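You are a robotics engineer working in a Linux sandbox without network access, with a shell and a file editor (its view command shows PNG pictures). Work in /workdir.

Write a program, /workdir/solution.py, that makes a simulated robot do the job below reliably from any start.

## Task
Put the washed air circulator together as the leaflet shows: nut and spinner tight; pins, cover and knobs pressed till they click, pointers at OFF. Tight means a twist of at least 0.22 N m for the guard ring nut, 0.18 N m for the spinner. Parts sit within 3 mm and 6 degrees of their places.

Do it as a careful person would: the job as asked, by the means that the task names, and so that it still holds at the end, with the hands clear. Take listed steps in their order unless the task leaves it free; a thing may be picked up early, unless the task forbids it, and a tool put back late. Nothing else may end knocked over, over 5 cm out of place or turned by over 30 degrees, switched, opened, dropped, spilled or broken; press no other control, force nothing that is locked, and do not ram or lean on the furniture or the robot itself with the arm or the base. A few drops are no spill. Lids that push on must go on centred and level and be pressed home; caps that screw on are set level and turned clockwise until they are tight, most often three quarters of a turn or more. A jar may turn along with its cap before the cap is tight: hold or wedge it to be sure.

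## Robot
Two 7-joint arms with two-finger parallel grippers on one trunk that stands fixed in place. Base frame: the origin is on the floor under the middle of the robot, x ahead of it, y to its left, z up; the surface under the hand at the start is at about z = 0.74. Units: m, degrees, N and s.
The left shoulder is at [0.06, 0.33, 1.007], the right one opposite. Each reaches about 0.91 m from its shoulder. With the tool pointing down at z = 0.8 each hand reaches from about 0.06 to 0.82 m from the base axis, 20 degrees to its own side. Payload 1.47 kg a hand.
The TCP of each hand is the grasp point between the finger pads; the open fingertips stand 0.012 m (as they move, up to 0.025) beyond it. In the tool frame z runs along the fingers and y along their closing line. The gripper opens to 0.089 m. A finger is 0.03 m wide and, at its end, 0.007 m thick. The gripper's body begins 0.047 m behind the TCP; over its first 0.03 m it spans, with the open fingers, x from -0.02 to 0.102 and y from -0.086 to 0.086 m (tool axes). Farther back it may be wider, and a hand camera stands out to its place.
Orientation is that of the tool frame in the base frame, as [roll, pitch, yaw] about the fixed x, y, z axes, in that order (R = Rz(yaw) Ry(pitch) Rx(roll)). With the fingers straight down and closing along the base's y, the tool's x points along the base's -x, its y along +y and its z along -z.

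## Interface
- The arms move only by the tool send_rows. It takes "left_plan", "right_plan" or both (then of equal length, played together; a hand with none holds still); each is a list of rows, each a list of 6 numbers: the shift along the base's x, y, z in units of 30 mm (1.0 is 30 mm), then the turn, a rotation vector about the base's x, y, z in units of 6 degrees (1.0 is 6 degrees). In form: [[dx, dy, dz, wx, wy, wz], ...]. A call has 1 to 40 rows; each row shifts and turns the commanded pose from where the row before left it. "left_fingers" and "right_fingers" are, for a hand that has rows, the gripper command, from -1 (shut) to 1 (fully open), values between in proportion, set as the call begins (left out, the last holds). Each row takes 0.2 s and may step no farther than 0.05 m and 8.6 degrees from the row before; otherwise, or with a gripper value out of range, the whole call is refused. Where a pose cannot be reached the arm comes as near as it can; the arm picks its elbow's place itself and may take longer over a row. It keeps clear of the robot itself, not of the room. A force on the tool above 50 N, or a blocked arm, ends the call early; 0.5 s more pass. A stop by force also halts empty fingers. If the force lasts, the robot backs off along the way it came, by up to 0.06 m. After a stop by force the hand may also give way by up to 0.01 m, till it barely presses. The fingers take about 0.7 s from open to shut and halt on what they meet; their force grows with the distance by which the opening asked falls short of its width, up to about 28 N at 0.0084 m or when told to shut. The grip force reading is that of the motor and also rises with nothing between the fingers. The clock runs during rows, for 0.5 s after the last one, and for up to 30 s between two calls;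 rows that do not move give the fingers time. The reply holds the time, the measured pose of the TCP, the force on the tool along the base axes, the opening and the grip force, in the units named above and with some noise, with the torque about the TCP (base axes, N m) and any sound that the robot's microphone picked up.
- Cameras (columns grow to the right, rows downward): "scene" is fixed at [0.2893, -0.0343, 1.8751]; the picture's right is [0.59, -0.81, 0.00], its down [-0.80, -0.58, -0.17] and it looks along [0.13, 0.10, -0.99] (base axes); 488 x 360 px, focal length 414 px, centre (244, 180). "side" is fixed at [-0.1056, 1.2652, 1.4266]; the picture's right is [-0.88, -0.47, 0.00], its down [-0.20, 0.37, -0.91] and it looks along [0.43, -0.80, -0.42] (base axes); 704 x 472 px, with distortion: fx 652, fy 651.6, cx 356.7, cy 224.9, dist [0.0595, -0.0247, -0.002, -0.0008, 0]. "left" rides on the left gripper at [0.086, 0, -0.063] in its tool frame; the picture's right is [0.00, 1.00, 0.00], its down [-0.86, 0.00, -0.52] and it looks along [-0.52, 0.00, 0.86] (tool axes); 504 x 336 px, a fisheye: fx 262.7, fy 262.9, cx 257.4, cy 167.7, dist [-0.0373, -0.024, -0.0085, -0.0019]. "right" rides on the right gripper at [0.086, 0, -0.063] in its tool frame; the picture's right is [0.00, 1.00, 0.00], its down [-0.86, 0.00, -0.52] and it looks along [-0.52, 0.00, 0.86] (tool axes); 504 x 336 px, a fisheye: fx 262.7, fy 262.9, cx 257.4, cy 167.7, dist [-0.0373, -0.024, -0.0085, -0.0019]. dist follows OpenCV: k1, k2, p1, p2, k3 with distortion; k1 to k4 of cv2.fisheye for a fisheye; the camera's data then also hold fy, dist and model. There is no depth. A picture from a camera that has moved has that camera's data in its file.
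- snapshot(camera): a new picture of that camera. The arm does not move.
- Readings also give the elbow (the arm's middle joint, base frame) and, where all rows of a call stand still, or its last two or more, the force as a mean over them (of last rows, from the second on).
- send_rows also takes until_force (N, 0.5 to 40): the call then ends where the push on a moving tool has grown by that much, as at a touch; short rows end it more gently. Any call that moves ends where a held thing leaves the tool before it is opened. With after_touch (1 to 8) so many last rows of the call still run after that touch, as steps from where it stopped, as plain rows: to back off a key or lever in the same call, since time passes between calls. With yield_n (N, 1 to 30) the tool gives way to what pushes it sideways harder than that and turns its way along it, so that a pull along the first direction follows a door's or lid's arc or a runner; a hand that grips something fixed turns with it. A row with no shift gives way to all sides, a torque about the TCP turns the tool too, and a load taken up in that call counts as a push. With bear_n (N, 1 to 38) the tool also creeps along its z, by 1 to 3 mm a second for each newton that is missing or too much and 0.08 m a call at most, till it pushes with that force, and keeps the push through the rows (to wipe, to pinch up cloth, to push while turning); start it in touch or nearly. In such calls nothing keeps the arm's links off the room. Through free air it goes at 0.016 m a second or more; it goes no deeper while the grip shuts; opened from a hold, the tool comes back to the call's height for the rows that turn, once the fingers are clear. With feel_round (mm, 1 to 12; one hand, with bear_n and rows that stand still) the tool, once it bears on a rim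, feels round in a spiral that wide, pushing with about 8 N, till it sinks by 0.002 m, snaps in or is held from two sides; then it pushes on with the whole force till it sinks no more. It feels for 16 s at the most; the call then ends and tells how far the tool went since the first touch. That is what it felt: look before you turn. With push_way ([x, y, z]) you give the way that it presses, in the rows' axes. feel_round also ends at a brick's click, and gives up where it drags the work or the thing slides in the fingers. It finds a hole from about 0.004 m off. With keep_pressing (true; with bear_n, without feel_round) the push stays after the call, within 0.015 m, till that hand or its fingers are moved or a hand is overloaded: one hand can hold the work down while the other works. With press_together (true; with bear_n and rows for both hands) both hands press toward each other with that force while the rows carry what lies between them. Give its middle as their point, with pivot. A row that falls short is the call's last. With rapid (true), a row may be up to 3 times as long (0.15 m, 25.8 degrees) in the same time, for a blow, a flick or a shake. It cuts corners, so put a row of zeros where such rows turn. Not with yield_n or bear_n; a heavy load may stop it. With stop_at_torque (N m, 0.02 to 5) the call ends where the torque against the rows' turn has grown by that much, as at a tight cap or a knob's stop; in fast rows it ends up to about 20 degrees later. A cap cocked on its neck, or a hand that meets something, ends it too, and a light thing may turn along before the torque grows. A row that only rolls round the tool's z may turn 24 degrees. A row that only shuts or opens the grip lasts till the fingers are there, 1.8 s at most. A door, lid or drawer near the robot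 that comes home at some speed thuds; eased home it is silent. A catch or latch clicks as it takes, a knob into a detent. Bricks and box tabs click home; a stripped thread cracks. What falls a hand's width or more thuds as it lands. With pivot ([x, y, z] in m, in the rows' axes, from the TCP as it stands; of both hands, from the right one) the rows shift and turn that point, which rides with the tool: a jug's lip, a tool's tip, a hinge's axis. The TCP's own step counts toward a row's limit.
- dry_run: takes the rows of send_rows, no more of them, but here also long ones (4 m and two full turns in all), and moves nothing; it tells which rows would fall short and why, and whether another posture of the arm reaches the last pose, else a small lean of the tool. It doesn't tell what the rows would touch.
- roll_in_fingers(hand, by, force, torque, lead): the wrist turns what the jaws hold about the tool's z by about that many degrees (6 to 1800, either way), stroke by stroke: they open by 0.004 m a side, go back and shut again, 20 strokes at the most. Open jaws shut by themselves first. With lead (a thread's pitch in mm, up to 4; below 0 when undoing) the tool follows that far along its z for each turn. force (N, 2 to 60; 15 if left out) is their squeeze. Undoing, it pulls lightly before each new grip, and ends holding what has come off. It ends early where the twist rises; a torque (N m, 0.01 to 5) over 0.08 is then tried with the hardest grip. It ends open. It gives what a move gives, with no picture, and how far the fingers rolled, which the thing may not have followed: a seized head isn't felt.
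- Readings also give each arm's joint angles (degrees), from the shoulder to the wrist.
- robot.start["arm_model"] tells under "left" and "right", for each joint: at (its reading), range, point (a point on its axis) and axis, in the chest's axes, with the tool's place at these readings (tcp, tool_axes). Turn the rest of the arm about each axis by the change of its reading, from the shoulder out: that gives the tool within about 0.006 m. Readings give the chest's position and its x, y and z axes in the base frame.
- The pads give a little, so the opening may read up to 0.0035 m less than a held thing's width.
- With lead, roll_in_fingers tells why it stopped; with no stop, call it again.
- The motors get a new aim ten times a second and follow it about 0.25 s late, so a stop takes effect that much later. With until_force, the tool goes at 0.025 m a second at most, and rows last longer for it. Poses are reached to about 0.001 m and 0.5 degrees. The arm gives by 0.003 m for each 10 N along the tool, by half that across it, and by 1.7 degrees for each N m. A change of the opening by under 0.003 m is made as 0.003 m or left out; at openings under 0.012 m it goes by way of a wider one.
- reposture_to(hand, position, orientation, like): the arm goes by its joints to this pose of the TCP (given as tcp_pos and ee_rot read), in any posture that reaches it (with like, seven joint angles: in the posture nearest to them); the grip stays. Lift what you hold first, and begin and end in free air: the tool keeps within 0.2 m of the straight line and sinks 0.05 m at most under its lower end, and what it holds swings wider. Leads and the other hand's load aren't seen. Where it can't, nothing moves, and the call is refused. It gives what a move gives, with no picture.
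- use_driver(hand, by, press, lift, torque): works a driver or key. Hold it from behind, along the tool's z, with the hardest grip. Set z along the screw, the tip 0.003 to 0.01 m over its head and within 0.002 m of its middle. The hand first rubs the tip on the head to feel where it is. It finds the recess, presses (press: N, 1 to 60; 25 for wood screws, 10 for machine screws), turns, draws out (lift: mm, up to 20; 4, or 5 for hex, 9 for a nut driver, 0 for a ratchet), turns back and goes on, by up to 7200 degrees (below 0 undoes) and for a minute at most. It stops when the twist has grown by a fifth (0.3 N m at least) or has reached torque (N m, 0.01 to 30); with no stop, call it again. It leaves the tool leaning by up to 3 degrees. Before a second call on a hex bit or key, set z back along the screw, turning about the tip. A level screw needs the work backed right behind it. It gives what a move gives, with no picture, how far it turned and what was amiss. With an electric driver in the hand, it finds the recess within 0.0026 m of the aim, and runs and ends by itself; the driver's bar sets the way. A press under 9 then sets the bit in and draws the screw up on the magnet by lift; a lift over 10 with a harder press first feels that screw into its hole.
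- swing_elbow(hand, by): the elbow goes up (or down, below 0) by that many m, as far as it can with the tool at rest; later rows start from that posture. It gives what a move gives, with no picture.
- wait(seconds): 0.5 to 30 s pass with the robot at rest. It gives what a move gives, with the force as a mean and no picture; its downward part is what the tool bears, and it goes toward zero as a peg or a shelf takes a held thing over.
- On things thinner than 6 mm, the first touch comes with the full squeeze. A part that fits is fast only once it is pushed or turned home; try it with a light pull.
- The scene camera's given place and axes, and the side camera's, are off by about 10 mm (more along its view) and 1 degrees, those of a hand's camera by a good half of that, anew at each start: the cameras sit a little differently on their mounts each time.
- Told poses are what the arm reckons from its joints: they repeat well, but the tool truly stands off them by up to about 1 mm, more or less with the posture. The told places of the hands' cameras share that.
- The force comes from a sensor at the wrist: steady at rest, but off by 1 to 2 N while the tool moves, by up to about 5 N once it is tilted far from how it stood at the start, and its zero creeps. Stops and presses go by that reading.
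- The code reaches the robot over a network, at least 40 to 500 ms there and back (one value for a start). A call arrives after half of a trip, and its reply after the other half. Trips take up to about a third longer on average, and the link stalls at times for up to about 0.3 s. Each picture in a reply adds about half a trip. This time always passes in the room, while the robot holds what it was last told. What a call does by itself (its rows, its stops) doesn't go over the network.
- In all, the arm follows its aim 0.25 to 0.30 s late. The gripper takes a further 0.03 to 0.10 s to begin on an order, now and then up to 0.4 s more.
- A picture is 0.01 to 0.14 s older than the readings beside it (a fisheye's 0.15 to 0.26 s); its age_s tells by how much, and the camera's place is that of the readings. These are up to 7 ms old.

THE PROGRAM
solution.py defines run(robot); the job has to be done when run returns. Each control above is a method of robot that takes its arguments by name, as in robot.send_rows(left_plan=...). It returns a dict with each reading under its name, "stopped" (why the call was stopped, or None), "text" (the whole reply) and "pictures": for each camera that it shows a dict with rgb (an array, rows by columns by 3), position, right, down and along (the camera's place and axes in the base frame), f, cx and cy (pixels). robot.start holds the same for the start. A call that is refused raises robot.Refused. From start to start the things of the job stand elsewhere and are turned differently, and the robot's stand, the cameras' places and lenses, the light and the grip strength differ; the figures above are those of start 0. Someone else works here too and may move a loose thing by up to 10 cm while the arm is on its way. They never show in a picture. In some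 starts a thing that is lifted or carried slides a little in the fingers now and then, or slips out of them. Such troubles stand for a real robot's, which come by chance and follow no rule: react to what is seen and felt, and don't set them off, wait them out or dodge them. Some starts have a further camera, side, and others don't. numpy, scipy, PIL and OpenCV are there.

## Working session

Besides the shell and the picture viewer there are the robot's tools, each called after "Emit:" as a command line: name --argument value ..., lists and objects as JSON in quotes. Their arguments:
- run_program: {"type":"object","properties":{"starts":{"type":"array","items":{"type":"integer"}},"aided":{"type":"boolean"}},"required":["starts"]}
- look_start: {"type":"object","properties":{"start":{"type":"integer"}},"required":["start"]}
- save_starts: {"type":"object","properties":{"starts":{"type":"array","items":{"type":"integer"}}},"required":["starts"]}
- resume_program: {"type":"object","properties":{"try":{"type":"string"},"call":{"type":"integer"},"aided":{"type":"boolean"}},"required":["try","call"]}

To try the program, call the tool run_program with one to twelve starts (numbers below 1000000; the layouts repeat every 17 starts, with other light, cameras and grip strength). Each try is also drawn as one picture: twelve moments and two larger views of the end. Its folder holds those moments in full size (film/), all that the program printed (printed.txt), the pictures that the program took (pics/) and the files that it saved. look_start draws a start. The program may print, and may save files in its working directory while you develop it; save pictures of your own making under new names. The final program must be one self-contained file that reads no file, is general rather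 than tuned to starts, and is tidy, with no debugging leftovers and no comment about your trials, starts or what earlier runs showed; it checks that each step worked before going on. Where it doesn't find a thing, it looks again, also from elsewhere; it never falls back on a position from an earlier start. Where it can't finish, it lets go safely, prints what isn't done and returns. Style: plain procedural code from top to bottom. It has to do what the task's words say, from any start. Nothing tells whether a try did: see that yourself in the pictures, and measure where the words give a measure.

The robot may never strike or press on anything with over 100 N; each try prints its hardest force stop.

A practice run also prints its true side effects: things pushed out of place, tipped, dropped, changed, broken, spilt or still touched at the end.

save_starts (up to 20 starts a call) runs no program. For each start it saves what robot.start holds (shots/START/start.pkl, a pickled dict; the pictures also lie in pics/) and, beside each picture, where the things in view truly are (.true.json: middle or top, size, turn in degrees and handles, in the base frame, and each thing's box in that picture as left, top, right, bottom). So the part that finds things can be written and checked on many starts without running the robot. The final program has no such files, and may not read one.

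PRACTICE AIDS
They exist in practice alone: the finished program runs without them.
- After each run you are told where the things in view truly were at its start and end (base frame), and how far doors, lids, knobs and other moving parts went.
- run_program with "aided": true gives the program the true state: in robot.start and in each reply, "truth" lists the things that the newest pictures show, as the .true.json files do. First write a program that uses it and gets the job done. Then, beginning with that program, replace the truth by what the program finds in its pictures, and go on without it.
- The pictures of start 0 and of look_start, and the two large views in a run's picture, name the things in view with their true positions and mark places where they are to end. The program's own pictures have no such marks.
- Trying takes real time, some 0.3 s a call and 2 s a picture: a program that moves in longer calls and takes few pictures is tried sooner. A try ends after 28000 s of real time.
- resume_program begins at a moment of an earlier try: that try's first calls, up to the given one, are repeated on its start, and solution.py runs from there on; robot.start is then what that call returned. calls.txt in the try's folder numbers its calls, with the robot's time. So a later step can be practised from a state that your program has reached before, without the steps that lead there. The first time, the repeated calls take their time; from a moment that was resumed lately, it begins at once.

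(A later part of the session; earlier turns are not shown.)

Emit:
run_program --starts '[301,333,365,412,447,241,252,256]'

```text
start 301: the program ran to its end; ended at 2199 s after 1472 calls; force stops 0; side effects: none; picture: runs/074_start301/film.png
truly, at the start (base frame, m): fan body middle [0.645, 0.09, 0.82], turned -90.0 degrees; rear guard middle [0.677, 0.437, 0.764], turned -90.0 degrees; fan impeller middle [0.569, 0.291, 0.757], turned -90.0 degrees; front guard middle [0.683, -0.253, 0.771], turned -90.0 degrees; guard ring nut middle [0.745, -0.08, 0.751], turned -90.0 degrees; spinner middle [0.67, -0.08, 0.753], turned -90.0 degrees; centre cover middle [0.598, -0.08, 0.753], turned -90.0 degrees; locking pin middle [0.52, -0.215, 0.76], turned -90.0 degrees; locking pin middle [0.5, -0.255, 0.751], turned 77.0 degrees; locking pin middle [0.516, -0.374, 0.747], turned 165.0 degrees; control knob middle [0.527, -0.08, 0.752], turned -90.0 degrees; control knob middle [0.527, -0.145, 0.752], turned -90.0 degrees; guard tray middle [0.64, -0.195, 0.75], turned -90.0 degrees
truly, at the end (base frame, m): fan body middle [0.47, 0.092, 0.825], turned 159.0 degrees; rear guard middle [0.677, 0.437, 0.764], turned -90.0 degrees; fan impeller middle [0.569, 0.291, 0.757], turned -90.0 degrees; front guard middle [0.682, -0.291, 0.771], turned -89.0 degrees; guard ring nut middle [0.742, -0.118, 0.751], turned -89.0 degrees; spinner middle [0.667, -0.119, 0.753], turned -89.0 degrees; centre cover middle [0.595, -0.12, 0.753], turned -89.0 degrees; locking pin middle [0.518, -0.257, 0.76], turned -90.0 degrees; locking pin middle [0.499, -0.296, 0.751], turned 16.0 degrees; locking pin middle [0.506, -0.414, 0.747], turned 76.0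 degrees; control knob middle [0.542, 0.153, 0.785], turned 172.0 degrees; control knob middle [0.525, -0.186, 0.752], turned -89.0 degrees; blade tray middle [0.64, 0.375, 0.746], turned -90.0 degrees
set knob 1 clicked True
set knob 1 clicked False
set knob 1 clicked False
set knob 1 clicked False
Setback: the knob does not point at OFF
set knob 1 clicked False
set knob 1 clicked False
set knob 1 clicked False
set knob 1 clicked False
Setback: the knob does not point at OFF
set knob 1 clicked False
set knob 1 clicked False
set knob 1 clicked False
set knob 1 clicked False
Setback: the knob does not point at OFF
set knob 1 clicked False
set knob 1 clicked False
set knob 1 clicked False
set knob 1 clicked False
Setback: the knob does not point at OFF
set knob 1 clicked False
set knob 1 clicked False
set knob 1 clicked False
set knob 1 clicked False
Setback: the knob does not point at OFF
set knob 1 clicked False
set knob 1 clicked False
set knob 1 clicked False
set knob 1 clicked False
Setback: the knob does not point at OFF
set knob 1 clicked False
set knob 1 clicked False
set knob 1 clicked False
set knob 1 clicked False
Setback: the knob does not point at OFF
set knob 1 clicked False
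set knob 1 clicked False
Setback: the right hand met something
Setback: the right hand met something
Setback: the right hand met something
Setback: the right hand met something
Setback: the right hand met something
Setback: the right hand met something
Setback: the right hand met something
Not done: knob 1, knob 2, rear guard, nut, impeller, spinner, front guard, pin 1, pin 2, pin 3, cover

start 333: the program ran to its end; ended at 268 s after 177 calls; force stops 0; side effects: none; picture: runs/074_start333/film.png
truly, at the start (base frame, m): fan body middle [0.545, 0.14, 0.82], turned -90.0 degrees; rear guard middle [0.577, 0.487, 0.764], turned -90.0 degrees; fan impeller middle [0.469, 0.341, 0.757], turned -90.0 degrees; front guard middle [0.583, -0.203, 0.771], turned -90.0 degrees; guard ring nut middle [0.645, -0.03, 0.751], turned -90.0 degrees; spinner middle [0.586, -0.073, 0.753], turned -111.0 degrees; centre cover middle [0.518, -0.054, 0.753], turned 60.0 degrees; locking pin middle [0.437, -0.173, 0.751], turned -125.0 degrees; locking pin middle [0.451, -0.206, 0.751], turned -22.0 degrees; locking pin middle [0.387, -0.328, 0.747], turned -3.0 degrees; control knob middle [0.427, -0.03, 0.752], turned -90.0 degrees; control knob middle [0.439, -0.116, 0.752], turned -148.0 degrees; guard tray middle [0.54, -0.145, 0.75], turned -90.0 degrees
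truly, at the end (base frame, m): fan body middle [0.544, 0.14, 0.82], turned -90.0 degrees; rear guard middle [0.577, 0.487, 0.764], turned -90.0 degrees; fan impeller middle [0.469, 0.341, 0.757], turned -90.0 degrees; front guard middle [0.583, -0.203, 0.771], turned -90.0 degrees; guard ring nut middle [0.645, -0.03, 0.751], turned -90.0 degrees; spinner middle [0.586, -0.073, 0.753], turned -111.0 degrees; centre cover middle [0.518, -0.054, 0.753], turned 59.0 degrees; locking pin middle [0.439, -0.174, 0.751], turned -39.0 degrees; locking pin middle [0.452, -0.204, 0.751], turned 63.0 degrees; locking pin middle [0.387, -0.328, 0.747], turned -3.0 degrees; control knob middle [0.464, 0.185, 0.775], turned -90.0 degrees; control knob middle [0.439, -0.116, 0.752], turned -148.0 degrees; blade tray middle [0.54, 0.425, 0.746], turned -90.0 degrees; guard tray middle [0.54, -0.145, 0.75], turned -90.0 degrees; fan leaflet middle [0.805, -0.01, 0.873], turned -90.0 degrees
set knob 1 clicked False
RuntimeError('stop')

start 365: the program ran to its end; ended at 2398 s after 1749 calls; force stops 0; side effects: none; picture: runs/074_start365/film.png
truly, at the start (base frame, m): fan body middle [0.445, 0.14, 0.82], turned -90.0 degrees; rear guard middle [0.477, 0.487, 0.764], turned -90.0 degrees; fan impeller middle [0.369, 0.341, 0.757], turned -90.0 degrees; front guard middle [0.483, -0.203, 0.771], turned -90.0 degrees; guard ring nut middle [0.545, -0.03, 0.751], turned -90.0 degrees; spinner middle [0.431, -0.058, 0.753], turned 79.0 degrees; centre cover middle [0.378, -0.01, 0.753], turned -91.0 degrees; locking pin middle [0.291, -0.131, 0.754], turned -2.0 degrees; locking pin middle [0.346, -0.206, 0.751], turned -115.0 degrees; locking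 pin middle [0.326, -0.286, 0.751], turned 6.0 degrees; control knob middle [0.297, 0.056, 0.748], turned 74.0 degrees; control knob middle [0.327, -0.095, 0.752], turned -90.0 degrees; fan leaflet middle [0.705, -0.01, 0.873], turned -90.0 degrees; guard tray middle [0.44, -0.145, 0.75], turned -90.0 degrees; blade tray middle [0.44, 0.425, 0.746], turned -90.0 degrees
truly, at the end (base frame, m): fan body middle [0.279, 0.102, 0.819], turned -177.0 degrees; rear guard middle [0.477, 0.487, 0.764], turned -90.0 degrees; fan impeller middle [0.369, 0.341, 0.757], turned -90.0 degrees; front guard middle [0.484, -0.251, 0.771], turned -88.0 degrees; guard ring nut middle [0.54, -0.076, 0.751], turned -88.0 degrees; spinner middle [0.427, -0.108, 0.753], turned 81.0 degrees; centre cover middle [0.373, -0.062, 0.753], turned -90.0 degrees; locking pin middle [0.292, -0.182, 0.753], turned 48.0 degrees; locking pin middle [0.343, -0.257, 0.751], turned 161.0 degrees; locking pin middle [0.33, -0.329, 0.751], turned 95.0 degrees; control knob middle [0.32, 0.184, 0.775], turned -165.0 degrees; control knob middle [0.325, -0.149, 0.752], turned -88.0 degrees; blade tray middle [0.44, 0.425, 0.746], turned -90.0 degrees; guard tray middle [0.439, -0.196, 0.75], turned -88.0 degrees
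set knob 1 clicked True
set knob 1 clicked False
set knob 1 clicked False
set knob 1 clicked False
Setback: the knob does not point at OFF
set knob 1 clicked False
set knob 1 clicked False
set knob 1 clicked False
set knob 1 clicked False
Setback: the knob does not point at OFF
set knob 1 clicked False
set knob 1 clicked False
set knob 1 clicked False
set knob 1 clicked False
Setback: the knob does not point at OFF
set knob 1 clicked False
set knob 1 clicked False
set knob 1 clicked False
set knob 1 clicked False
Setback: the knob does not point at OFF
set knob 1 clicked False
set knob 1 clicked False
set knob 1 clicked False
set knob 1 clicked False
Setback: the knob does not point at OFF
set knob 1 clicked False
set knob 1 clicked False
set knob 1 clicked False
set knob 1 clicked False
Setback: the knob does not point at OFF
set knob 1 clicked False
set knob 1 clicked False
set knob 1 clicked False
set knob 1 clicked False
Setback: the knob does not point at OFF
set knob 1 clicked False
set knob 1 clicked False
set knob 1 clicked False
fingertip press knob 1
Setback: the knob did not click
fingertip press knob 1
Setback: the knob did not click
fingertip press knob 1
Setback: the knob did not click
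fingertip press knob 1
Setback: the knob did not click
fingertip press knob 1
Setback: the knob did not click
Not done: knob 1, knob 2, rear guard, nut, impeller, spinner, front guard, pin 1, pin 2, pin 3, cover

start 412: the program ran to its end; ended at 1648 s after 1279 calls; force stops 0; side effects: ac pin on the floor; picture: runs/074_start412/film.png
truly, at the start (base frame, m): fan body middle [0.595, 0.09, 0.82], turned -90.0 degrees; rear guard middle [0.627, 0.437, 0.764], turned -90.0 degrees; fan impeller middle [0.519, 0.291, 0.757], turned -90.0 degrees; front guard middle [0.633, -0.253, 0.771], turned -90.0 degrees; guard ring nut middle [0.695, -0.08, 0.751], turned -90.0 degrees; spinner middle [0.536, -0.113, 0.753], turned -105.0 degrees; centre cover middle [0.54, -0.047, 0.754], turned -122.0 degrees; locking pin middle [0.504, -0.191, 0.751], turned -34.0 degrees; locking pin middle [0.498, -0.245, 0.751], turned -47.0 degrees; locking pin middle [0.526, -0.366, 0.752], turned -103.0 degrees; control knob middle [0.455, -0.05, 0.752], turned 57.0 degrees; control knob middle [0.453, -0.132, 0.752], turned -99.0 degrees; guard tray middle [0.59, -0.195, 0.75], turned -90.0 degrees; blade tray middle [0.59, 0.375, 0.746], turned -90.0 degrees
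truly, at the end (base frame, m): fan body middle [0.544, 0.019, 0.82], turned -145.0 degrees; rear guard middle [0.627, 0.437, 0.764], turned -90.0 degrees; fan impeller middle [0.519, 0.291, 0.757], turned -90.0 degrees; front guard middle [0.62, -0.333, 0.771], turned -93.0 degrees; guard ring nut middle [0.69, -0.162, 0.751], turned -94.0 degrees; spinner middle [0.529, -0.188, 0.753], turned -108.0 degrees; centre cover middle [0.537, -0.132, 0.754], turned -126.0 degrees; locking pin middle [0.485, -0.259, 0.751], turned 152.0 degrees; locking pin middle [0.474, -0.302, 0.751], turned 142.0 degrees; locking pin middle [0.301, -0.379, 0.007], turned -2.0 degrees; control knob middle [0.535, 0.111, 0.775], turned -133.0 degrees; control knob middle [0.446, -0.203, 0.752], turned -101.0 degrees; blade tray middle [0.59, 0.375, 0.746], turned -90.0 degrees; guard tray middle [0.579, -0.279, 0.75], turned -93.0 degrees
set knob 1 clicked True
set knob 1 clicked False
set knob 1 clicked False
set knob 1 clicked False
Setback: the knob does not point at OFF
set knob 1 clicked False
set knob 1 clicked False
fingertip press knob 1
Setback: the knob did not click
set knob 1 clicked False
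Setback: the knob is not on its stem
set knob 1 clicked False
Setback: the knob did not go into its place
set knob 1 clicked False
set knob 1 clicked False
set knob 1 clicked False
fingertip press knob 1
Setback: the knob did not click
set knob 1 clicked False
fingertip press knob 1
Setback: the knob did not click
set knob 1 clicked False
Setback: the right hand was stopped: stopped in row 6 (right hand): the held thing left the tool; the commanded pose is now the measured one
set knob 1 clicked False
fingertip press knob 1
Setback: the knob did not click
fingertip press knob 1
Setback: the knob did not click
fingertip press knob 1
Setback: the knob did not click
fingertip press knob 1
Setback: the knob did not click
fingertip press knob 1
Setback: the knob did not click
Not done: knob 1, knob 2, rear guard, nut, impeller, spinner, front guard, pin 1, pin 2, pin 3, cover

start 447: the program ran to its end; ended at 293 s after 201 calls; force stops 1, the hardest at 50 N; side effects: none; picture: runs/074_start447/film.png
truly, at the start (base frame, m): fan body middle [0.645, 0.14, 0.82], turned -90.0 degrees; rear guard middle [0.677, 0.487, 0.764], turned -90.0 degrees; fan impeller middle [0.569, 0.341, 0.757], turned -90.0 degrees; front guard middle [0.683, -0.203, 0.771], turned -90.0 degrees; guard ring nut middle [0.745, -0.03, 0.751], turned -90.0 degrees; spinner middle [0.67, -0.03, 0.753], turned -90.0 degrees; centre cover middle [0.586, -0.007, 0.753], turned -89.0 degrees; locking pin middle [0.558, -0.159, 0.751], turned 116.0 degrees; locking pin middle [0.523, -0.238, 0.751], turned 130.0 degrees; locking pin middle [0.554, -0.293, 0.751], turned 15.0 degrees; control knob middle [0.527, -0.03, 0.752], turned -90.0 degrees; control knob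 middle [0.548, -0.115, 0.752], turned 25.0 degrees; guard tray middle [0.64, -0.145, 0.75], turned -90.0 degrees
truly, at the end (base frame, m): fan body middle [0.644, 0.141, 0.82], turned -90.0 degrees; rear guard middle [0.677, 0.487, 0.764], turned -90.0 degrees; fan impeller middle [0.569, 0.341, 0.757], turned -90.0 degrees; front guard middle [0.683, -0.203, 0.771], turned -90.0 degrees; guard ring nut middle [0.745, -0.03, 0.751], turned -90.0 degrees; spinner middle [0.67, -0.03, 0.753], turned -90.0 degrees; centre cover middle [0.586, -0.007, 0.753], turned -89.0 degrees; locking pin middle [0.56, -0.158, 0.751], turned 31.0 degrees; locking pin middle [0.525, -0.236, 0.751], turned 46.0 degrees; locking pin middle [0.554, -0.291, 0.751], turned 101.0 degrees; control knob middle [0.527, -0.03, 0.752], turned -90.0 degrees; control knob middle [0.564, 0.186, 0.775], turned -89.0 degrees; blade tray middle [0.64, 0.425, 0.746], turned -90.0 degrees; guard tray middle [0.64, -0.145, 0.75], turned -90.0 degrees; fan leaflet middle [0.914, 0.002, 0.873], turned -90.0 degrees
Setback: the left hand was stopped: stopped in row 2 (left hand): the force on the tool passed its limit at 50 N (the readings are from after the stop); the commanded pose is now the measured one
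set knob 1 clicked False
RuntimeError('stop')

start 241: the program ran to its end; ended at 1455 s after 1181 calls; force stops 0; side effects: none; picture: runs/074_start241/film.png
truly, at the start (base frame, m): fan body middle [0.692, 0.145, 0.82], turned -90.0 degrees; rear guard middle [0.727, 0.487, 0.764], turned -90.0 degrees; fan impeller middle [0.619, 0.341, 0.757], turned -90.0 degrees; front guard middle [0.729, -0.198, 0.771], turned -90.0 degrees; guard ring nut middle [0.792, -0.025, 0.751], turned -90.0 degrees; spinner middle [0.707, -0.054, 0.753], turned 100.0 degrees; centre cover middle [0.652, -0.066, 0.753], turned 173.0 degrees; locking pin middle [0.544, -0.159, 0.751], turned 75.0 degrees; locking pin middle [0.566, -0.205, 0.76], turned -90.0 degrees; locking pin middle [0.546, -0.285, 0.751], turned 92.0 degrees; control knob middle [0.611, 0.002, 0.752], turned -59.0 degrees; control knob middle [0.549, -0.106, 0.752], turned -122.0 degrees; guard tray middle [0.686, -0.14, 0.75], turned -90.0 degrees
truly, at the end (base frame, m): fan body middle [0.601, 0.112, 0.82], turned -145.0 degrees; rear guard middle [0.727, 0.487, 0.764], turned -90.0 degrees; fan impeller middle [0.619, 0.341, 0.757], turned -90.0 degrees; front guard middle [0.726, -0.238, 0.771], turned -89.0 degrees; guard ring nut middle [0.785, -0.064, 0.751], turned -89.0 degrees; spinner middle [0.701, -0.095, 0.753], turned 101.0 degrees; centre cover middle [0.647, -0.108, 0.753], turned 174.0 degrees; locking pin middle [0.537, -0.201, 0.751], turned 164.0 degrees; locking pin middle [0.563, -0.249, 0.76], turned -90.0 degrees; locking pin middle [0.547, -0.327, 0.751], turned 6.0 degrees; control knob middle [0.605, -0.04, 0.752], turned -58.0 degrees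; control knob middle [0.593, 0.204, 0.775], turned -134.0 degrees; blade tray middle [0.69, 0.425, 0.746], turned -90.0 degrees
set knob 1 clicked True
set knob 1 clicked False
set knob 1 clicked False
set knob 1 clicked False
Setback: the knob does not point at OFF
set knob 1 clicked False
set knob 1 clicked False
set knob 1 clicked False
set knob 1 clicked False
Setback: the knob does not point at OFF
set knob 1 clicked False
set knob 1 clicked False
set knob 1 clicked False
set knob 1 clicked False
Setback: the knob does not point at OFF
set knob 1 clicked False
set knob 1 clicked False
Setback: the left hand met something
Setback: the left hand met something
set knob 1 clicked False
set knob 1 clicked False
set knob 1 clicked False
fingertip press knob 1
Setback: the knob did not click
fingertip press knob 1
Setback: the knob did not click
fingertip press knob 1
Setback: the knob did not click
fingertip press knob 1
Setback: the knob did not click
fingertip press knob 1
Setback: the knob did not click
fingertip press knob 1
Setback: the knob did not click
fingertip press knob 1
Setback: the knob did not click
Not done: knob 1, knob 2, rear guard, nut, impeller, spinner, front guard, pin 1, pin 2, pin 3, cover

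start 252: the program ran to its end; ended at 1586 s after 1222 calls; force stops 0; side effects: none; picture: runs/074_start252/film.png
truly, at the start (base frame, m): fan body middle [0.695, 0.09, 0.82], turned -90.0 degrees; rear guard middle [0.727, 0.437, 0.764], turned -90.0 degrees; fan impeller middle [0.619, 0.291, 0.757], turned -90.0 degrees; front guard middle [0.733, -0.253, 0.771], turned -90.0 degrees; guard ring nut middle [0.795, -0.08, 0.751], turned -90.0 degrees; spinner middle [0.736, -0.092, 0.753], turned -4.0 degrees; centre cover middle [0.645, -0.057, 0.753], turned 52.0 degrees; locking pin middle [0.608, -0.222, 0.751], turned -41.0 degrees; locking pin middle [0.604, -0.259, 0.751], turned -62.0 degrees; locking pin middle [0.585, -0.293, 0.751], turned 112.0 degrees; control knob middle [0.549, -0.008, 0.748], turned -15.0 degrees; control knob middle [0.601, -0.163, 0.752], turned 35.0 degrees; guard tray middle [0.69, -0.195, 0.75], turned -90.0 degrees
truly, at the end (base frame, m): fan body middle [0.6, 0.062, 0.82], turned -135.0 degrees; rear guard middle [0.727, 0.437, 0.764], turned -90.0 degrees; fan impeller middle [0.619, 0.291, 0.757], turned -90.0 degrees; front guard middle [0.731, -0.286, 0.771], turned -89.0 degrees; guard ring nut middle [0.791, -0.112, 0.751], turned -89.0 degrees; spinner middle [0.732, -0.126, 0.753], turned -3.0 degrees; centre cover middle [0.641, -0.092, 0.753], turned 53.0 degrees; locking pin middle [0.616, -0.247, 0.751], turned 47.0 degrees; locking pin middle [0.611, -0.29, 0.751], turned 26.0 degrees; locking pin middle [0.592, -0.324, 0.751], turned 26.0 degrees; control knob middle [0.539, -0.016, 0.748], turned -7.0 degrees; control knob middle [0.576, 0.151, 0.775], turned -126.0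 degrees; blade tray middle [0.69, 0.375, 0.746], turned -90.0 degrees
truly, parts that move: socket bar switch turns from -6 (shut) to 6 (open) degrees: -6 at the start, -6 to -6 on the way, -6 at the end
set knob 1 clicked True
set knob 1 clicked False
set knob 1 clicked False
set knob 1 clicked False
Setback: the knob does not point at OFF
fingertip press knob 1
Setback: the knob did not click
set knob 1 clicked False
set knob 1 clicked False
set knob 1 clicked False
set knob 1 clicked False
Setback: the left hand met something
Setback: the left hand met something
Setback: the left hand met something
Setback: the left hand met something
Setback: the left hand was stopped: stopped in row 4 (left hand): the held thing left the tool; the commanded pose is now the measured one
set knob 1 clicked False
set knob 1 clicked False
set knob 1 clicked False
set knob 1 clicked False
Setback: the knob does not point at OFF
set knob 1 clicked False
set knob 1 clicked False
set knob 1 clicked False
set knob 1 clicked False
Setback: the knob does not point at OFF
set knob 1 clicked False
set knob 1 clicked False
set knob 1 clicked False
set knob 1 clicked False
Setback: the knob does not point at OFF
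set knob 1 clicked False
fingertip press knob 1
Setback: the knob did not click
fingertip press knob 1
Setback: the knob did not click
Not done: knob 1, knob 2, rear guard, nut, impeller, spinner, front guard, pin 1, pin 2, pin 3, cover

start 256: the program ran to its end; ended at 356 s after 212 calls; force stops 1, the hardest at 50 N; side effects: none; picture: runs/074_start256/film.png
truly, at the start (base frame, m): fan body middle [0.595, 0.09, 0.82], turned -90.0 degrees; rear guard middle [0.612, 0.436, 0.764], turned -90.0 degrees; fan impeller middle [0.505, 0.29, 0.757], turned -90.0 degrees; front guard middle [0.633, -0.253, 0.771], turned -90.0 degrees; guard ring nut middle [0.695, -0.08, 0.751], turned -90.0 degrees; spinner middle [0.607, -0.1, 0.753], turned 174.0 degrees; centre cover middle [0.538, -0.058, 0.753], turned -173.0 degrees; locking pin middle [0.47, -0.215, 0.76], turned -90.0 degrees; locking pin middle [0.451, -0.287, 0.751], turned -30.0 degrees; locking pin middle [0.501, -0.327, 0.751], turned -71.0 degrees; control knob middle [0.438, 0.007, 0.748], turned -78.0 degrees; control knob middle [0.477, -0.145, 0.752], turned -90.0 degrees; guard tray middle [0.59, -0.195, 0.75], turned -90.0 degrees; blade tray middle [0.575, 0.374, 0.746], turned -90.0 degrees
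truly, at the end (base frame, m): fan body middle [0.594, 0.09, 0.82], turned -90.0 degrees; rear guard middle [0.612, 0.436, 0.764], turned -90.0 degrees; fan impeller middle [0.505, 0.29, 0.757], turned -90.0 degrees; front guard middle [0.633, -0.253, 0.771], turned -90.0 degrees; guard ring nut middle [0.695, -0.08, 0.751], turned -90.0 degrees; spinner middle [0.607, -0.1, 0.753], turned 174.0 degrees; centre cover middle [0.538, -0.058, 0.753], turned -173.0 degrees; locking pin middle [0.47, -0.215, 0.76], turned -90.0 degrees; locking pin middle [0.452, -0.285, 0.751], turned 54.0 degrees; locking pin middle [0.504, -0.327, 0.751], turned 14.0 degrees; control knob middle [0.439, 0.006, 0.748], turned -78.0 degrees; control knob middle [0.514, 0.135, 0.775], turned -91.0 degrees; blade tray middle [0.575, 0.374, 0.746], turned -90.0 degrees; guard tray middle [0.59, -0.195, 0.75], turned -90.0 degrees; fan leaflet middle [0.871, -0.055, 0.873], turned -87.0 degrees
Setback: the left hand was stopped: stopped in row 2 (left hand): the force on the tool passed its limit at 50 N (the readings are from after the stop); the commanded pose is now the measured one
set knob 1 clicked False
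RuntimeError('stop')
```

```bash
cd /workdir && cp dev/final3.py solution.py; for d in runs/074_*; do echo == $d; grep -E -A1 -B1 "'pop'|left the tool" $d/log.txt | sed -E 's/ q3 .* ey [0-9.-]+//' | cut -c1-170 | head -8; done
```

```text
== runs/074_start241
== runs/074_start252
 699.8 #530   > put_back left
 701.5 #531    . send l 4  (0.6025 0.1370 0.8370 s38 l8) F [0.0, -0.3, -0.7] Tz 0.02 o 0.0 stopped in row 4 (left hand): the held thing left the tool; the commanded pose 
 701.5 #531    ! put_back Setback('the left hand was stopped: stopped in row 4 (left hand): the held thing left the tool; the commanded pose is now the measured one')
 701.5 #531   ! recover Setback('the left hand was stopped: stopped in row 4 (left hand): the held thing left the tool; the commanded pose is now the measured one')
 701.5 #531  > recover
== runs/074_start256
== runs/074_start301
== runs/074_start333
== runs/074_start365
== runs/074_start412
1268.2 #985       in hand [ 0.2 -0.1 31.1] 
1270.0 #986     . send r 6  (0.5356 0.1127 0.8286 s73 l0) F [1.1, 1.1, -0.5] Tz 0.0 o 0.0 stopped in row 6 (right hand): the held thing left the tool; the commanded pose 
1270.0 #986     ! pick Setback('the right hand was stopped: stopped in row 6 (right hand): the held thing left the tool; the commanded pose is now the measured one')
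1270.0 #986    ! bring Setback('the right hand was stopped: stopped in row 6 (right hand): the held thing left the tool; the commanded pose is now the measured one')
1270.0 #986   ! fit_knob Setback('the right hand was stopped: stopped in row 6 (right hand): the held thing left the tool; the commanded pose is now the measured one')
1270.0 #986  > recover
== runs/074_start447
```

```bash
cd /workdir && cp dev/src_final3/*.py src/ && cat src/[a-z]_*.py > solution.py && cmp solution.py dev/final3.py && cmp solution.py runs/068_start712/solution.py && echo same
```

```text
same
```

Emit:
run_program --starts '[724,725,726,727,728,729,730,731,732,733,734,735]'

```text
start 724: the program ran to its end; ended at 1865 s after 1194 calls; force stops 0; side effects: none; picture: runs/075_start724/film.png
truly, at the start (base frame, m): fan body middle [0.545, 0.14, 0.82], turned -90.0 degrees; rear guard middle [0.577, 0.487, 0.764], turned -90.0 degrees; fan impeller middle [0.469, 0.341, 0.757], turned -90.0 degrees; front guard middle [0.583, -0.203, 0.771], turned -90.0 degrees; guard ring nut middle [0.645, -0.03, 0.751], turned -90.0 degrees; spinner middle [0.586, -0.073, 0.753], turned -111.0 degrees; centre cover middle [0.518, -0.054, 0.753], turned 60.0 degrees; locking pin middle [0.437, -0.173, 0.751], turned -125.0 degrees; locking pin middle [0.451, -0.206, 0.751], turned -22.0 degrees; locking pin middle [0.387, -0.328, 0.747], turned -3.0 degrees; control knob middle [0.427, -0.03, 0.752], turned -90.0 degrees; control knob middle [0.439, -0.116, 0.752], turned -148.0 degrees; guard tray middle [0.54, -0.145, 0.75], turned -90.0 degrees
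truly, at the end (base frame, m): fan body middle [0.545, 0.14, 0.82], turned -90.0 degrees; rear guard middle [0.574, 0.14, 0.86], turned -90.0 degrees; fan impeller middle [0.569, 0.142, 0.877], turned 15.0 degrees; front guard middle [0.56, 0.14, 0.903], turned -90.0 degrees; guard ring nut middle [0.57, 0.14, 0.85], turned -79.0 degrees; spinner middle [0.57, 0.14, 0.899], turned -114.0 degrees; centre cover middle [0.569, 0.14, 0.932], turned 38.0 degrees; locking pin middle [0.618, 0.225, 0.885], turned 62.0 degrees; locking pin middle [0.472, 0.14, 0.885], turned 102.0 degrees; locking pin middle [0.619, 0.055, 0.886], turned -84.0 degrees; control knob middle [0.465, 0.185, 0.775], turned -91.0 degrees; control knob middle [0.465, 0.095, 0.775], turned -90.0 degrees; blade tray middle [0.54, 0.425, 0.746], turned -90.0 degrees; guard tray middle [0.539, -0.145, 0.75], turned -90.0 degrees
truly, parts that move: socket bar switch turns from -6 (shut) to 6 (open) degrees: -6 at the start, -6 to -6 on the way, -6 at the end
The air circulator is put together.

start 725: the program ran to its end; ended at 1788 s after 1133 calls; force stops 0; side effects: none; picture: runs/075_start725/film.png
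truly, at the start (base frame, m): fan body middle [0.645, 0.09, 0.82], turned -90.0 degrees; rear guard middle [0.677, 0.437, 0.764], turned -90.0 degrees; fan impeller middle [0.569, 0.291, 0.757], turned -90.0 degrees; front guard middle [0.683, -0.253, 0.771], turned -90.0 degrees; guard ring nut middle [0.745, -0.08, 0.751], turned -90.0 degrees; spinner middle [0.67, -0.08, 0.753], turned -90.0 degrees; centre cover middle [0.6, -0.102, 0.753], turned -3.0 degrees; locking pin middle [0.551, -0.195, 0.751], turned -159.0 degrees; locking pin middle [0.555, -0.29, 0.751], turned 100.0 degrees; locking pin middle [0.508, -0.326, 0.751], turned -152.0 degrees; control knob middle [0.527, -0.08, 0.752], turned -90.0 degrees; control knob middle [0.533, -0.154, 0.752], turned -36.0 degrees; guard tray middle [0.64, -0.195, 0.75], turned -90.0 degrees
truly, at the end (base frame, m): fan body middle [0.644, 0.09, 0.82], turned -90.0 degrees; rear guard middle [0.673, 0.091, 0.86], turned -90.0 degrees; fan impeller middle [0.672, 0.089, 0.877], turned -105.0 degrees; front guard middle [0.66, 0.091, 0.903], turned -90.0 degrees; guard ring nut middle [0.669, 0.09, 0.85], turned -93.0 degrees; spinner middle [0.669, 0.09, 0.899], turned -80.0 degrees; centre cover middle [0.669, 0.091, 0.932], turned 26.0 degrees; locking pin middle [0.719, 0.006, 0.886], turned 2.0 degrees; locking pin middle [0.571, 0.09, 0.886], turned 40.0 degrees; locking pin middle [0.718, 0.176, 0.885], turned 52.0 degrees; control knob middle [0.564, 0.135, 0.775], turned -90.0 degrees; control knob middle [0.564, 0.045, 0.775], turned -89.0 degrees; blade tray middle [0.64, 0.375, 0.746], turned -90.0 degrees
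truly, parts that move: socket bar switch turns from -6 (shut) to 6 (open) degrees: -6 at the start, -6 to -6 on the way, -6 at the end
Setback: the knob is not where it was
The air circulator is put together.

start 726: the program ran to its end; ended at 1836 s after 1148 calls; force stops 0; side effects: none; picture: runs/075_start726/film.png
truly, at the start (base frame, m): fan body middle [0.645, 0.09, 0.82], turned -90.0 degrees; rear guard middle [0.677, 0.437, 0.764], turned -90.0 degrees; fan impeller middle [0.569, 0.291, 0.757], turned -90.0 degrees; front guard middle [0.683, -0.253, 0.771], turned -90.0 degrees; guard ring nut middle [0.745, -0.08, 0.751], turned -90.0 degrees; spinner middle [0.67, -0.08, 0.753], turned -90.0 degrees; centre cover middle [0.598, -0.08, 0.753], turned -90.0 degrees; locking pin middle [0.52, -0.215, 0.76], turned -90.0 degrees; locking pin middle [0.5, -0.255, 0.751], turned 77.0 degrees; locking pin middle [0.516, -0.374, 0.747], turned 165.0 degrees; control knob middle [0.527, -0.08, 0.752], turned -90.0 degrees; control knob middle [0.527, -0.145, 0.752], turned -90.0 degrees; guard tray middle [0.64, -0.195, 0.75], turned -90.0 degrees; blade tray middle [0.64, 0.375, 0.746], turned -90.0 degrees
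truly, at the end (base frame, m): fan body middle [0.645, 0.091, 0.82], turned -89.0 degrees; rear guard middle [0.674, 0.092, 0.86], turned -90.0 degrees; fan impeller middle [0.673, 0.091, 0.877], turned -104.0 degrees; front guard middle [0.661, 0.093, 0.903], turned -90.0 degrees; guard ring nut middle [0.67, 0.091, 0.85], turned -94.0 degrees; spinner middle [0.67, 0.091, 0.899], turned -79.0 degrees; centre cover middle [0.67, 0.093, 0.932], turned -77.0 degrees; locking pin middle [0.572, 0.091, 0.885], turned -45.0 degrees; locking pin middle [0.718, 0.177, 0.885], turned 118.0 degrees; locking pin middle [0.72, 0.008, 0.885], turned 11.0 degrees; control knob middle [0.565, 0.136, 0.775], turned -91.0 degrees; control knob middle [0.565, 0.046, 0.775], turned -90.0 degrees; blade tray middle [0.64, 0.375, 0.746], turned -90.0 degrees
truly, parts that move: socket bar switch turns from -6 (shut) to 6 (open) degrees: -6 at the start, -6 to -6 on the way, -6 at the end
The air circulator is put together.

start 727: the program ran to its end; ended at 2012 s after 1227 calls; force stops 0; side effects: none; picture: runs/075_start727/film.png
truly, at the start (base frame, m): fan body middle [0.645, 0.14, 0.82], turned -90.0 degrees; rear guard middle [0.677, 0.487, 0.764], turned -90.0 degrees; fan impeller middle [0.569, 0.341, 0.757], turned -90.0 degrees; front guard middle [0.683, -0.203, 0.771], turned -90.0 degrees; guard ring nut middle [0.745, -0.03, 0.751], turned -90.0 degrees; spinner middle [0.491, 0.101, 0.749], turned 114.0 degrees; centre cover middle [0.598, -0.03, 0.753], turned -90.0 degrees; locking pin middle [0.52, -0.165, 0.76], turned -90.0 degrees; locking pin middle [0.545, -0.205, 0.751], turned -174.0 degrees; locking pin middle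 [0.548, -0.269, 0.751], turned 165.0 degrees; control knob middle [0.546, -0.055, 0.752], turned -4.0 degrees; control knob middle [0.527, -0.095, 0.752], turned -90.0 degrees; guard tray middle [0.64, -0.145, 0.75], turned -90.0 degrees
truly, at the end (base frame, m): fan body middle [0.647, 0.142, 0.82], turned -91.0 degrees; rear guard middle [0.676, 0.143, 0.86], turned -90.0 degrees; fan impeller middle [0.676, 0.143, 0.877], turned -90.0 degrees; front guard middle [0.663, 0.144, 0.903], turned -90.0 degrees; guard ring nut middle [0.672, 0.142, 0.85], turned -4.0 degrees; spinner middle [0.672, 0.142, 0.899], turned 126.0 degrees; centre cover middle [0.672, 0.143, 0.932], turned -77.0 degrees; locking pin middle [0.574, 0.143, 0.886], turned -30.0 degrees; locking pin middle [0.722, 0.228, 0.885], turned 149.0 degrees; locking pin middle [0.721, 0.058, 0.886], turned 17.0 degrees; control knob middle [0.567, 0.098, 0.775], turned -90.0 degrees; control knob middle [0.568, 0.188, 0.775], turned -91.0 degrees; blade tray middle [0.64, 0.425, 0.746], turned -90.0 degrees
truly, parts that move: socket bar switch turns from -6 (shut) to 6 (open) degrees: -6 at the start, -6 to -6 on the way, -6 at the end
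Setback: the fingers did not close on the nut
The air circulator is put together.

start 728: the program ran to its end; ended at 2030 s after 1259 calls; force stops 0; side effects: none; picture: runs/075_start728/film.png
truly, at the start (base frame, m): fan body middle [0.695, 0.09, 0.82], turned -90.0 degrees; rear guard middle [0.727, 0.437, 0.764], turned -90.0 degrees; fan impeller middle [0.619, 0.291, 0.757], turned -90.0 degrees; front guard middle [0.733, -0.253, 0.771], turned -90.0 degrees; guard ring nut middle [0.795, -0.08, 0.751], turned -90.0 degrees; spinner middle [0.736, -0.092, 0.753], turned -4.0 degrees; centre cover middle [0.645, -0.057, 0.753], turned 52.0 degrees; locking pin middle [0.608, -0.222, 0.751], turned -41.0 degrees; locking pin middle [0.604, -0.259, 0.751], turned -62.0 degrees; locking pin middle [0.585, -0.293, 0.751], turned 112.0 degrees; control knob middle [0.549, -0.008, 0.748], turned -15.0 degrees; control knob middle [0.601, -0.163, 0.752], turned 35.0 degrees
truly, at the end (base frame, m): fan body middle [0.695, 0.09, 0.82], turned -90.0 degrees; rear guard middle [0.724, 0.089, 0.86], turned -91.0 degrees; fan impeller middle [0.723, 0.089, 0.877], turned -105.0 degrees; front guard middle [0.71, 0.089, 0.903], turned -91.0 degrees; guard ring nut middle [0.72, 0.09, 0.85], turned -93.0 degrees; spinner middle [0.72, 0.09, 0.899], turned 9.0 degrees; centre cover middle [0.719, 0.089, 0.932], turned 123.0 degrees; locking pin middle [0.768, 0.004, 0.885], turned -114.0 degrees; locking pin middle [0.622, 0.09, 0.886], turned 33.0 degrees; locking pin middle [0.77, 0.173, 0.885], turned 50.0 degrees; control knob middle [0.615, 0.045, 0.775], turned -90.0 degrees; control knob middle [0.615, 0.135, 0.775], turned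 -90.0 degrees; blade tray middle [0.69, 0.375, 0.746], turned -90.0 degrees
truly, parts that move: socket bar switch turns from -6 (shut) to 6 (open) degrees: -6 at the start, -6 to -6 on the way, -6 at the end
The air circulator is put together.

start 729: the program ran to its end; ended at 1631 s after 1080 calls; force stops 0; side effects: none; picture: runs/075_start729/film.png
truly, at the start (base frame, m): fan body middle [0.645, 0.09, 0.82], turned -90.0 degrees; rear guard middle [0.677, 0.437, 0.764], turned -90.0 degrees; fan impeller middle [0.569, 0.291, 0.757], turned -90.0 degrees; front guard middle [0.683, -0.253, 0.771], turned -90.0 degrees; guard ring nut middle [0.745, -0.08, 0.751], turned -90.0 degrees; spinner middle [0.682, -0.103, 0.753], turned -122.0 degrees; centre cover middle [0.598, -0.08, 0.753], turned -90.0 degrees; locking pin middle [0.52, -0.215, 0.76], turned -90.0 degrees; locking pin middle [0.491, -0.266, 0.754], turned -3.0 degrees; locking pin middle [0.501, -0.31, 0.751], turned 76.0 degrees; control knob middle [0.546, -0.086, 0.752], turned 6.0 degrees; control knob middle [0.55, -0.144, 0.752], turned 149.0 degrees; guard tray middle [0.64, -0.195, 0.75], turned -90.0 degrees; blade tray middle [0.64, 0.375, 0.746], turned -90.0 degrees
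truly, at the end (base frame, m): fan body middle [0.644, 0.091, 0.82], turned -90.0 degrees; rear guard middle [0.673, 0.091, 0.86], turned -90.0 degrees; fan impeller middle [0.672, 0.09, 0.877], turned -105.0 degrees; front guard middle [0.66, 0.092, 0.903], turned -90.0 degrees; guard ring nut middle [0.669, 0.091, 0.85], turned -93.0 degrees; spinner middle [0.669, 0.091, 0.899], turned -111.0 degrees; centre cover middle [0.669, 0.092, 0.932], turned -76.0 degrees; locking pin middle [0.571, 0.09, 0.886], turned -44.0 degrees; locking pin middle [0.719, 0.006, 0.886], turned 42.0 degrees; locking pin middle [0.717, 0.176, 0.886], turned 78.0 degrees; control knob middle [0.564, 0.045, 0.775], turned -90.0 degrees; control knob middle [0.563, 0.135, 0.775], turned -90.0 degrees; blade tray middle [0.64, 0.375, 0.746], turned -90.0 degrees
truly, parts that move: socket bar switch turns from -6 (shut) to 6 (open) degrees: -6 at the start, -6 to -6 on the way, -6 at the end
Setback: the knob is not where it was
The air circulator is put together.

start 730: the program ran to its end; ended at 1555 s after 1023 calls; force stops 0; side effects: none; picture: runs/075_start730/film.png
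truly, at the start (base frame, m): fan body middle [0.686, 0.145, 0.82], turned -91.0 degrees; rear guard middle [0.727, 0.487, 0.764], turned -90.0 degrees; fan impeller middle [0.619, 0.341, 0.757], turned -90.0 degrees; front guard middle [0.72, -0.198, 0.771], turned -91.0 degrees; guard ring nut middle [0.784, -0.026, 0.751], turned -91.0 degrees; spinner middle [0.709, -0.025, 0.753], turned -91.0 degrees; centre cover middle [0.637, -0.024, 0.753], turned -91.0 degrees; locking pin middle [0.578, -0.131, 0.751], turned 104.0 degrees; locking pin middle [0.557, -0.203, 0.76], turned -91.0 degrees; locking pin middle [0.593, -0.33, 0.747], turned -23.0 degrees; control knob middle [0.573, 0.008, 0.752], turned -28.0 degrees; control knob middle [0.565, -0.088, 0.752], turned -91.0 degrees; guard tray middle [0.678, -0.14, 0.75], turned -91.0 degrees
truly, at the end (base frame, m): fan body middle [0.686, 0.147, 0.82], turned -91.0 degrees; rear guard middle [0.716, 0.146, 0.86], turned -91.0 degrees; fan impeller middle [0.714, 0.146, 0.877], turned -105.0 degrees; front guard middle [0.702, 0.147, 0.903], turned -91.0 degrees; guard ring nut middle [0.711, 0.146, 0.85], turned -96.0 degrees; spinner middle [0.711, 0.146, 0.899], turned -110.0 degrees; centre cover middle [0.711, 0.147, 0.932], turned -79.0 degrees; locking pin middle [0.759, 0.06, 0.886], turned -11.0 degrees; locking pin middle [0.614, 0.147, 0.885], turned -61.0 degrees; locking pin middle [0.762, 0.23, 0.885], turned 87.0 degrees; control knob middle [0.607, 0.193, 0.775], turned -91.0 degrees; control knob middle [0.605, 0.103, 0.775], turned -91.0 degrees; blade tray middle [0.69, 0.425, 0.746], turned -90.0 degrees
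truly, parts that move: socket bar switch turns from -6 (shut) to 6 (open) degrees: -6 at the start, -6 to -6 on the way, -6 at the end
The air circulator is put together.

start 731: the program ran to its end; ended at 1818 s after 1167 calls; force stops 0; side effects: none; picture: runs/075_start731/film.png
truly, at the start (base frame, m): fan body middle [0.445, 0.14, 0.82], turned -90.0 degrees; rear guard middle [0.477, 0.487, 0.764], turned -90.0 degrees; fan impeller middle [0.369, 0.341, 0.757], turned -90.0 degrees; front guard middle [0.483, -0.203, 0.771], turned -90.0 degrees; guard ring nut middle [0.545, -0.03, 0.751], turned -90.0 degrees; spinner middle [0.463, -0.045, 0.753], turned -95.0 degrees; centre cover middle [0.398, -0.03, 0.753], turned -90.0 degrees; locking pin middle [0.293, -0.158, 0.753], turned 59.0 degrees; locking pin middle [0.322, -0.234, 0.751], turned -13.0 degrees; locking pin middle [0.342, -0.276, 0.751], turned -55.0 degrees; control knob middle [0.346, 0.0, 0.752], turned -90.0 degrees; control knob middle [0.312, -0.109, 0.752], turned -136.0 degrees; guard tray middle [0.44, -0.145, 0.75], turned -90.0 degrees; fan leaflet middle [0.705, -0.01, 0.873], turned -90.0 degrees
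truly, at the end (base frame, m): fan body middle [0.445, 0.139, 0.82], turned -90.0 degrees; rear guard middle [0.475, 0.138, 0.86], turned -90.0 degrees; fan impeller middle [0.469, 0.136, 0.877], turned 150.0 degrees; front guard middle [0.461, 0.139, 0.903], turned -90.0 degrees; guard ring nut middle [0.47, 0.139, 0.85], turned -125.0 degrees; spinner middle [0.47, 0.139, 0.899], turned -129.0 degrees; centre cover middle [0.47, 0.139, 0.932], turned -48.0 degrees; locking pin middle [0.52, 0.223, 0.885], turned 56.0 degrees; locking pin middle [0.519, 0.053, 0.886], turned -157.0 degrees; locking pin middle [0.373, 0.139, 0.885], turned 78.0 degrees; control knob middle [0.365, 0.184, 0.775], turned -90.0 degrees; control knob middle [0.365, 0.094, 0.775], turned -90.0 degrees; blade tray middle [0.44, 0.425, 0.746], turned -90.0 degrees; guard tray middle [0.44, -0.145, 0.75], turned -90.0 degrees
truly, parts that move: socket bar switch turns from -6 (shut) to 6 (open) degrees: -6 at the start, -6 to -6 on the way, -6 at the end
The air circulator is put together.

start 732: the program ran to its end; ended at 1651 s after 1047 calls; force stops 0; side effects: none; picture: runs/075_start732/film.png
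truly, at the start (base frame, m): fan body middle [0.595, 0.09, 0.82], turned -90.0 degrees; rear guard middle [0.612, 0.436, 0.764], turned -90.0 degrees; fan impeller middle [0.505, 0.29, 0.757], turned -90.0 degrees; front guard middle [0.633, -0.253, 0.771], turned -90.0 degrees; guard ring nut middle [0.695, -0.08, 0.751], turned -90.0 degrees; spinner middle [0.607, -0.1, 0.753], turned 174.0 degrees; centre cover middle [0.538, -0.058, 0.753], turned -173.0 degrees; locking pin middle [0.47, -0.215, 0.76], turned -90.0 degrees; locking pin middle [0.451, -0.287, 0.751], turned -30.0 degrees; locking pin middle [0.501, -0.327, 0.751], turned -71.0 degrees; control knob middle [0.438, 0.007, 0.748], turned -78.0 degrees; control knob middle [0.477, -0.145, 0.752], turned -90.0 degrees; guard tray middle [0.59, -0.195, 0.75], turned -90.0 degrees; blade tray middle [0.575, 0.374, 0.746], turned -90.0 degrees
truly, at the end (base frame, m): fan body middle [0.595, 0.093, 0.82], turned -95.0 degrees; rear guard middle [0.624, 0.09, 0.86], turned -95.0 degrees; fan impeller middle [0.619, 0.094, 0.877], turned 9.0 degrees; front guard middle [0.61, 0.091, 0.903], turned -95.0 degrees; spinner middle [0.62, 0.091, 0.899], turned -168.0 degrees; centre cover middle [0.619, 0.09, 0.932], turned 176.0 degrees; locking pin middle [0.522, 0.1, 0.886], turned -125.0 degrees; locking pin middle [0.676, 0.17, 0.886], turned 119.0 degrees; locking pin middle [0.66, 0.001, 0.885], turned -2.0 degrees; control knob middle [0.52, 0.145, 0.775], turned -95.0 degrees; control knob middle [0.511, 0.056, 0.775], turned -96.0 degrees; blade tray middle [0.575, 0.374, 0.746], turned -90.0 degrees
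truly, parts that move: socket bar switch turns from -6 (shut) to 6 (open) degrees: -6 at the start, -6 to -6 on the way, -6 at the end
The air circulator is put together.

start 733: the program ran to its end; ended at 1672 s after 1094 calls; force stops 0; side effects: none; picture: runs/075_start733/film.png
truly, at the start (base frame, m): fan body middle [0.595, 0.09, 0.82], turned -90.0 degrees; rear guard middle [0.627, 0.437, 0.764], turned -90.0 degrees; fan impeller middle [0.519, 0.291, 0.757], turned -90.0 degrees; front guard middle [0.633, -0.253, 0.771], turned -90.0 degrees; guard ring nut middle [0.695, -0.08, 0.751], turned -90.0 degrees; spinner middle [0.437, 0.033, 0.749], turned -177.0 degrees; centre cover middle [0.548, -0.08, 0.753], turned -90.0 degrees; locking pin middle [0.456, -0.199, 0.751], turned 177.0 degrees; locking pin middle [0.478, -0.288, 0.751], turned -33.0 degrees; locking pin middle [0.511, -0.32, 0.751], turned -107.0 degrees; control knob middle [0.477, -0.058, 0.752], turned 134.0 degrees; control knob middle [0.462, -0.149, 0.752], turned 11.0 degrees; guard tray middle [0.59, -0.195, 0.75], turned -90.0 degrees; blade tray middle [0.59, 0.375, 0.746], turned -90.0 degrees
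truly, at the end (base frame, m): fan body middle [0.595, 0.091, 0.82], turned -92.0 degrees; rear guard middle [0.624, 0.089, 0.86], turned -92.0 degrees; fan impeller middle [0.621, 0.092, 0.877], turned -17.0 degrees; front guard middle [0.61, 0.09, 0.903], turned -92.0 degrees; guard ring nut middle [0.62, 0.09, 0.85], turned -114.0 degrees; spinner middle [0.62, 0.09, 0.899], turned -110.0 degrees; centre cover middle [0.619, 0.09, 0.932], turned -166.0 degrees; locking pin middle [0.671, 0.173, 0.886], turned 139.0 degrees; locking pin middle [0.666, 0.003, 0.886], turned 1.0 degrees; locking pin middle [0.522, 0.092, 0.885], turned -56.0 degrees; control knob middle [0.517, 0.139, 0.775], turned -92.0 degrees; control knob middle [0.513, 0.049, 0.775], turned -93.0 degrees; blade tray middle [0.59, 0.375, 0.746], turned -90.0 degrees
truly, parts that move: socket bar switch turns from -6 (shut) to 6 (open) degrees: -6 at the start, -6 to -6 on the way, -6 at the end
The air circulator is put together.

start 734: the program ran to its end; ended at 1706 s after 1110 calls; force stops 0; side effects: none; picture: runs/075_start734/film.png
truly, at the start (base frame, m): fan body middle [0.692, 0.145, 0.82], turned -90.0 degrees; rear guard middle [0.727, 0.487, 0.764], turned -90.0 degrees; fan impeller middle [0.619, 0.341, 0.757], turned -90.0 degrees; front guard middle [0.729, -0.198, 0.771], turned -90.0 degrees; guard ring nut middle [0.792, -0.025, 0.751], turned -90.0 degrees; spinner middle [0.707, -0.054, 0.753], turned 100.0 degrees; centre cover middle [0.652, -0.066, 0.753], turned 173.0 degrees; locking pin middle [0.544, -0.159, 0.751], turned 75.0 degrees; locking pin middle [0.566, -0.205, 0.76], turned -90.0 degrees; locking pin middle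 [0.546, -0.285, 0.751], turned 92.0 degrees; control knob middle [0.611, 0.002, 0.752], turned -59.0 degrees; control knob middle [0.549, -0.106, 0.752], turned -122.0 degrees; guard tray middle [0.686, -0.14, 0.75], turned -90.0 degrees
truly, at the end (base frame, m): fan body middle [0.692, 0.145, 0.82], turned -90.0 degrees; rear guard middle [0.721, 0.145, 0.86], turned -90.0 degrees; fan impeller middle [0.72, 0.144, 0.877], turned -105.0 degrees; front guard middle [0.707, 0.145, 0.903], turned -90.0 degrees; guard ring nut middle [0.717, 0.145, 0.85], turned -95.0 degrees; spinner middle [0.717, 0.145, 0.899], turned 110.0 degrees; centre cover middle [0.716, 0.145, 0.932], turned -172.0 degrees; locking pin middle [0.765, 0.06, 0.885], turned -40.0 degrees; locking pin middle [0.619, 0.146, 0.886], turned -60.0 degrees; locking pin middle [0.766, 0.23, 0.886], turned 174.0 degrees; control knob middle [0.612, 0.19, 0.775], turned -89.0 degrees; control knob middle [0.611, 0.1, 0.775], turned -91.0 degrees; blade tray middle [0.69, 0.425, 0.746], turned -90.0 degrees
truly, parts that move: socket bar switch turns from -6 (shut) to 6 (open) degrees: -6 at the start, -6 to -6 on the way, -6 at the end
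Setback: the fingers did not close on the pin
The air circulator is put together.

start 735: the program ran to its end; ended at 2187 s after 1170 calls; force stops 1, the hardest at 50 N; side effects: none; picture: runs/075_start735/film.png
truly, at the start (base frame, m): fan body middle [0.595, 0.09, 0.82], turned -90.0 degrees; rear guard middle [0.627, 0.437, 0.764], turned -90.0 degrees; fan impeller middle [0.519, 0.291, 0.757], turned -90.0 degrees; front guard middle [0.633, -0.253, 0.771], turned -90.0 degrees; guard ring nut middle [0.695, -0.08, 0.751], turned -90.0 degrees; spinner middle [0.536, -0.113, 0.753], turned -105.0 degrees; centre cover middle [0.54, -0.047, 0.754], turned -122.0 degrees; locking pin middle [0.504, -0.191, 0.751], turned -34.0 degrees; locking pin middle [0.498, -0.245, 0.751], turned -47.0 degrees; locking pin middle [0.526, -0.366, 0.752], turned -103.0 degrees; control knob middle [0.455, -0.05, 0.752], turned 57.0 degrees; control knob middle [0.453, -0.132, 0.752], turned -99.0 degrees; guard tray middle [0.59, -0.195, 0.75], turned -90.0 degrees
truly, at the end (base frame, m): fan body middle [0.595, 0.091, 0.82], turned -91.0 degrees; rear guard middle [0.624, 0.09, 0.86], turned -92.0 degrees; fan impeller middle [0.619, 0.094, 0.877], turned 14.0 degrees; front guard middle [0.61, 0.09, 0.903], turned -92.0 degrees; spinner middle [0.62, 0.091, 0.899], turned -84.0 degrees; centre cover middle [0.619, 0.09, 0.932], turned 177.0 degrees; locking pin middle [0.666, 0.004, 0.886], turned 55.0 degrees; locking pin middle [0.522, 0.093, 0.886], turned -23.0 degrees; locking pin middle [0.671, 0.174, 0.885], turned 127.0 degrees; control knob middle [0.516, 0.138, 0.775], turned -91.0 degrees; control knob middle [0.514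, 0.048, 0.775], turned -91.0 degrees; blade tray middle [0.59, 0.375, 0.746], turned -90.0 degrees
truly, parts that move: socket bar switch turns from -6 (shut) to 6 (open) degrees: -6 at the start, -6 to -6 on the way, -6 at the end
Setback: the spinner is not where it was
The air circulator is put together.
```

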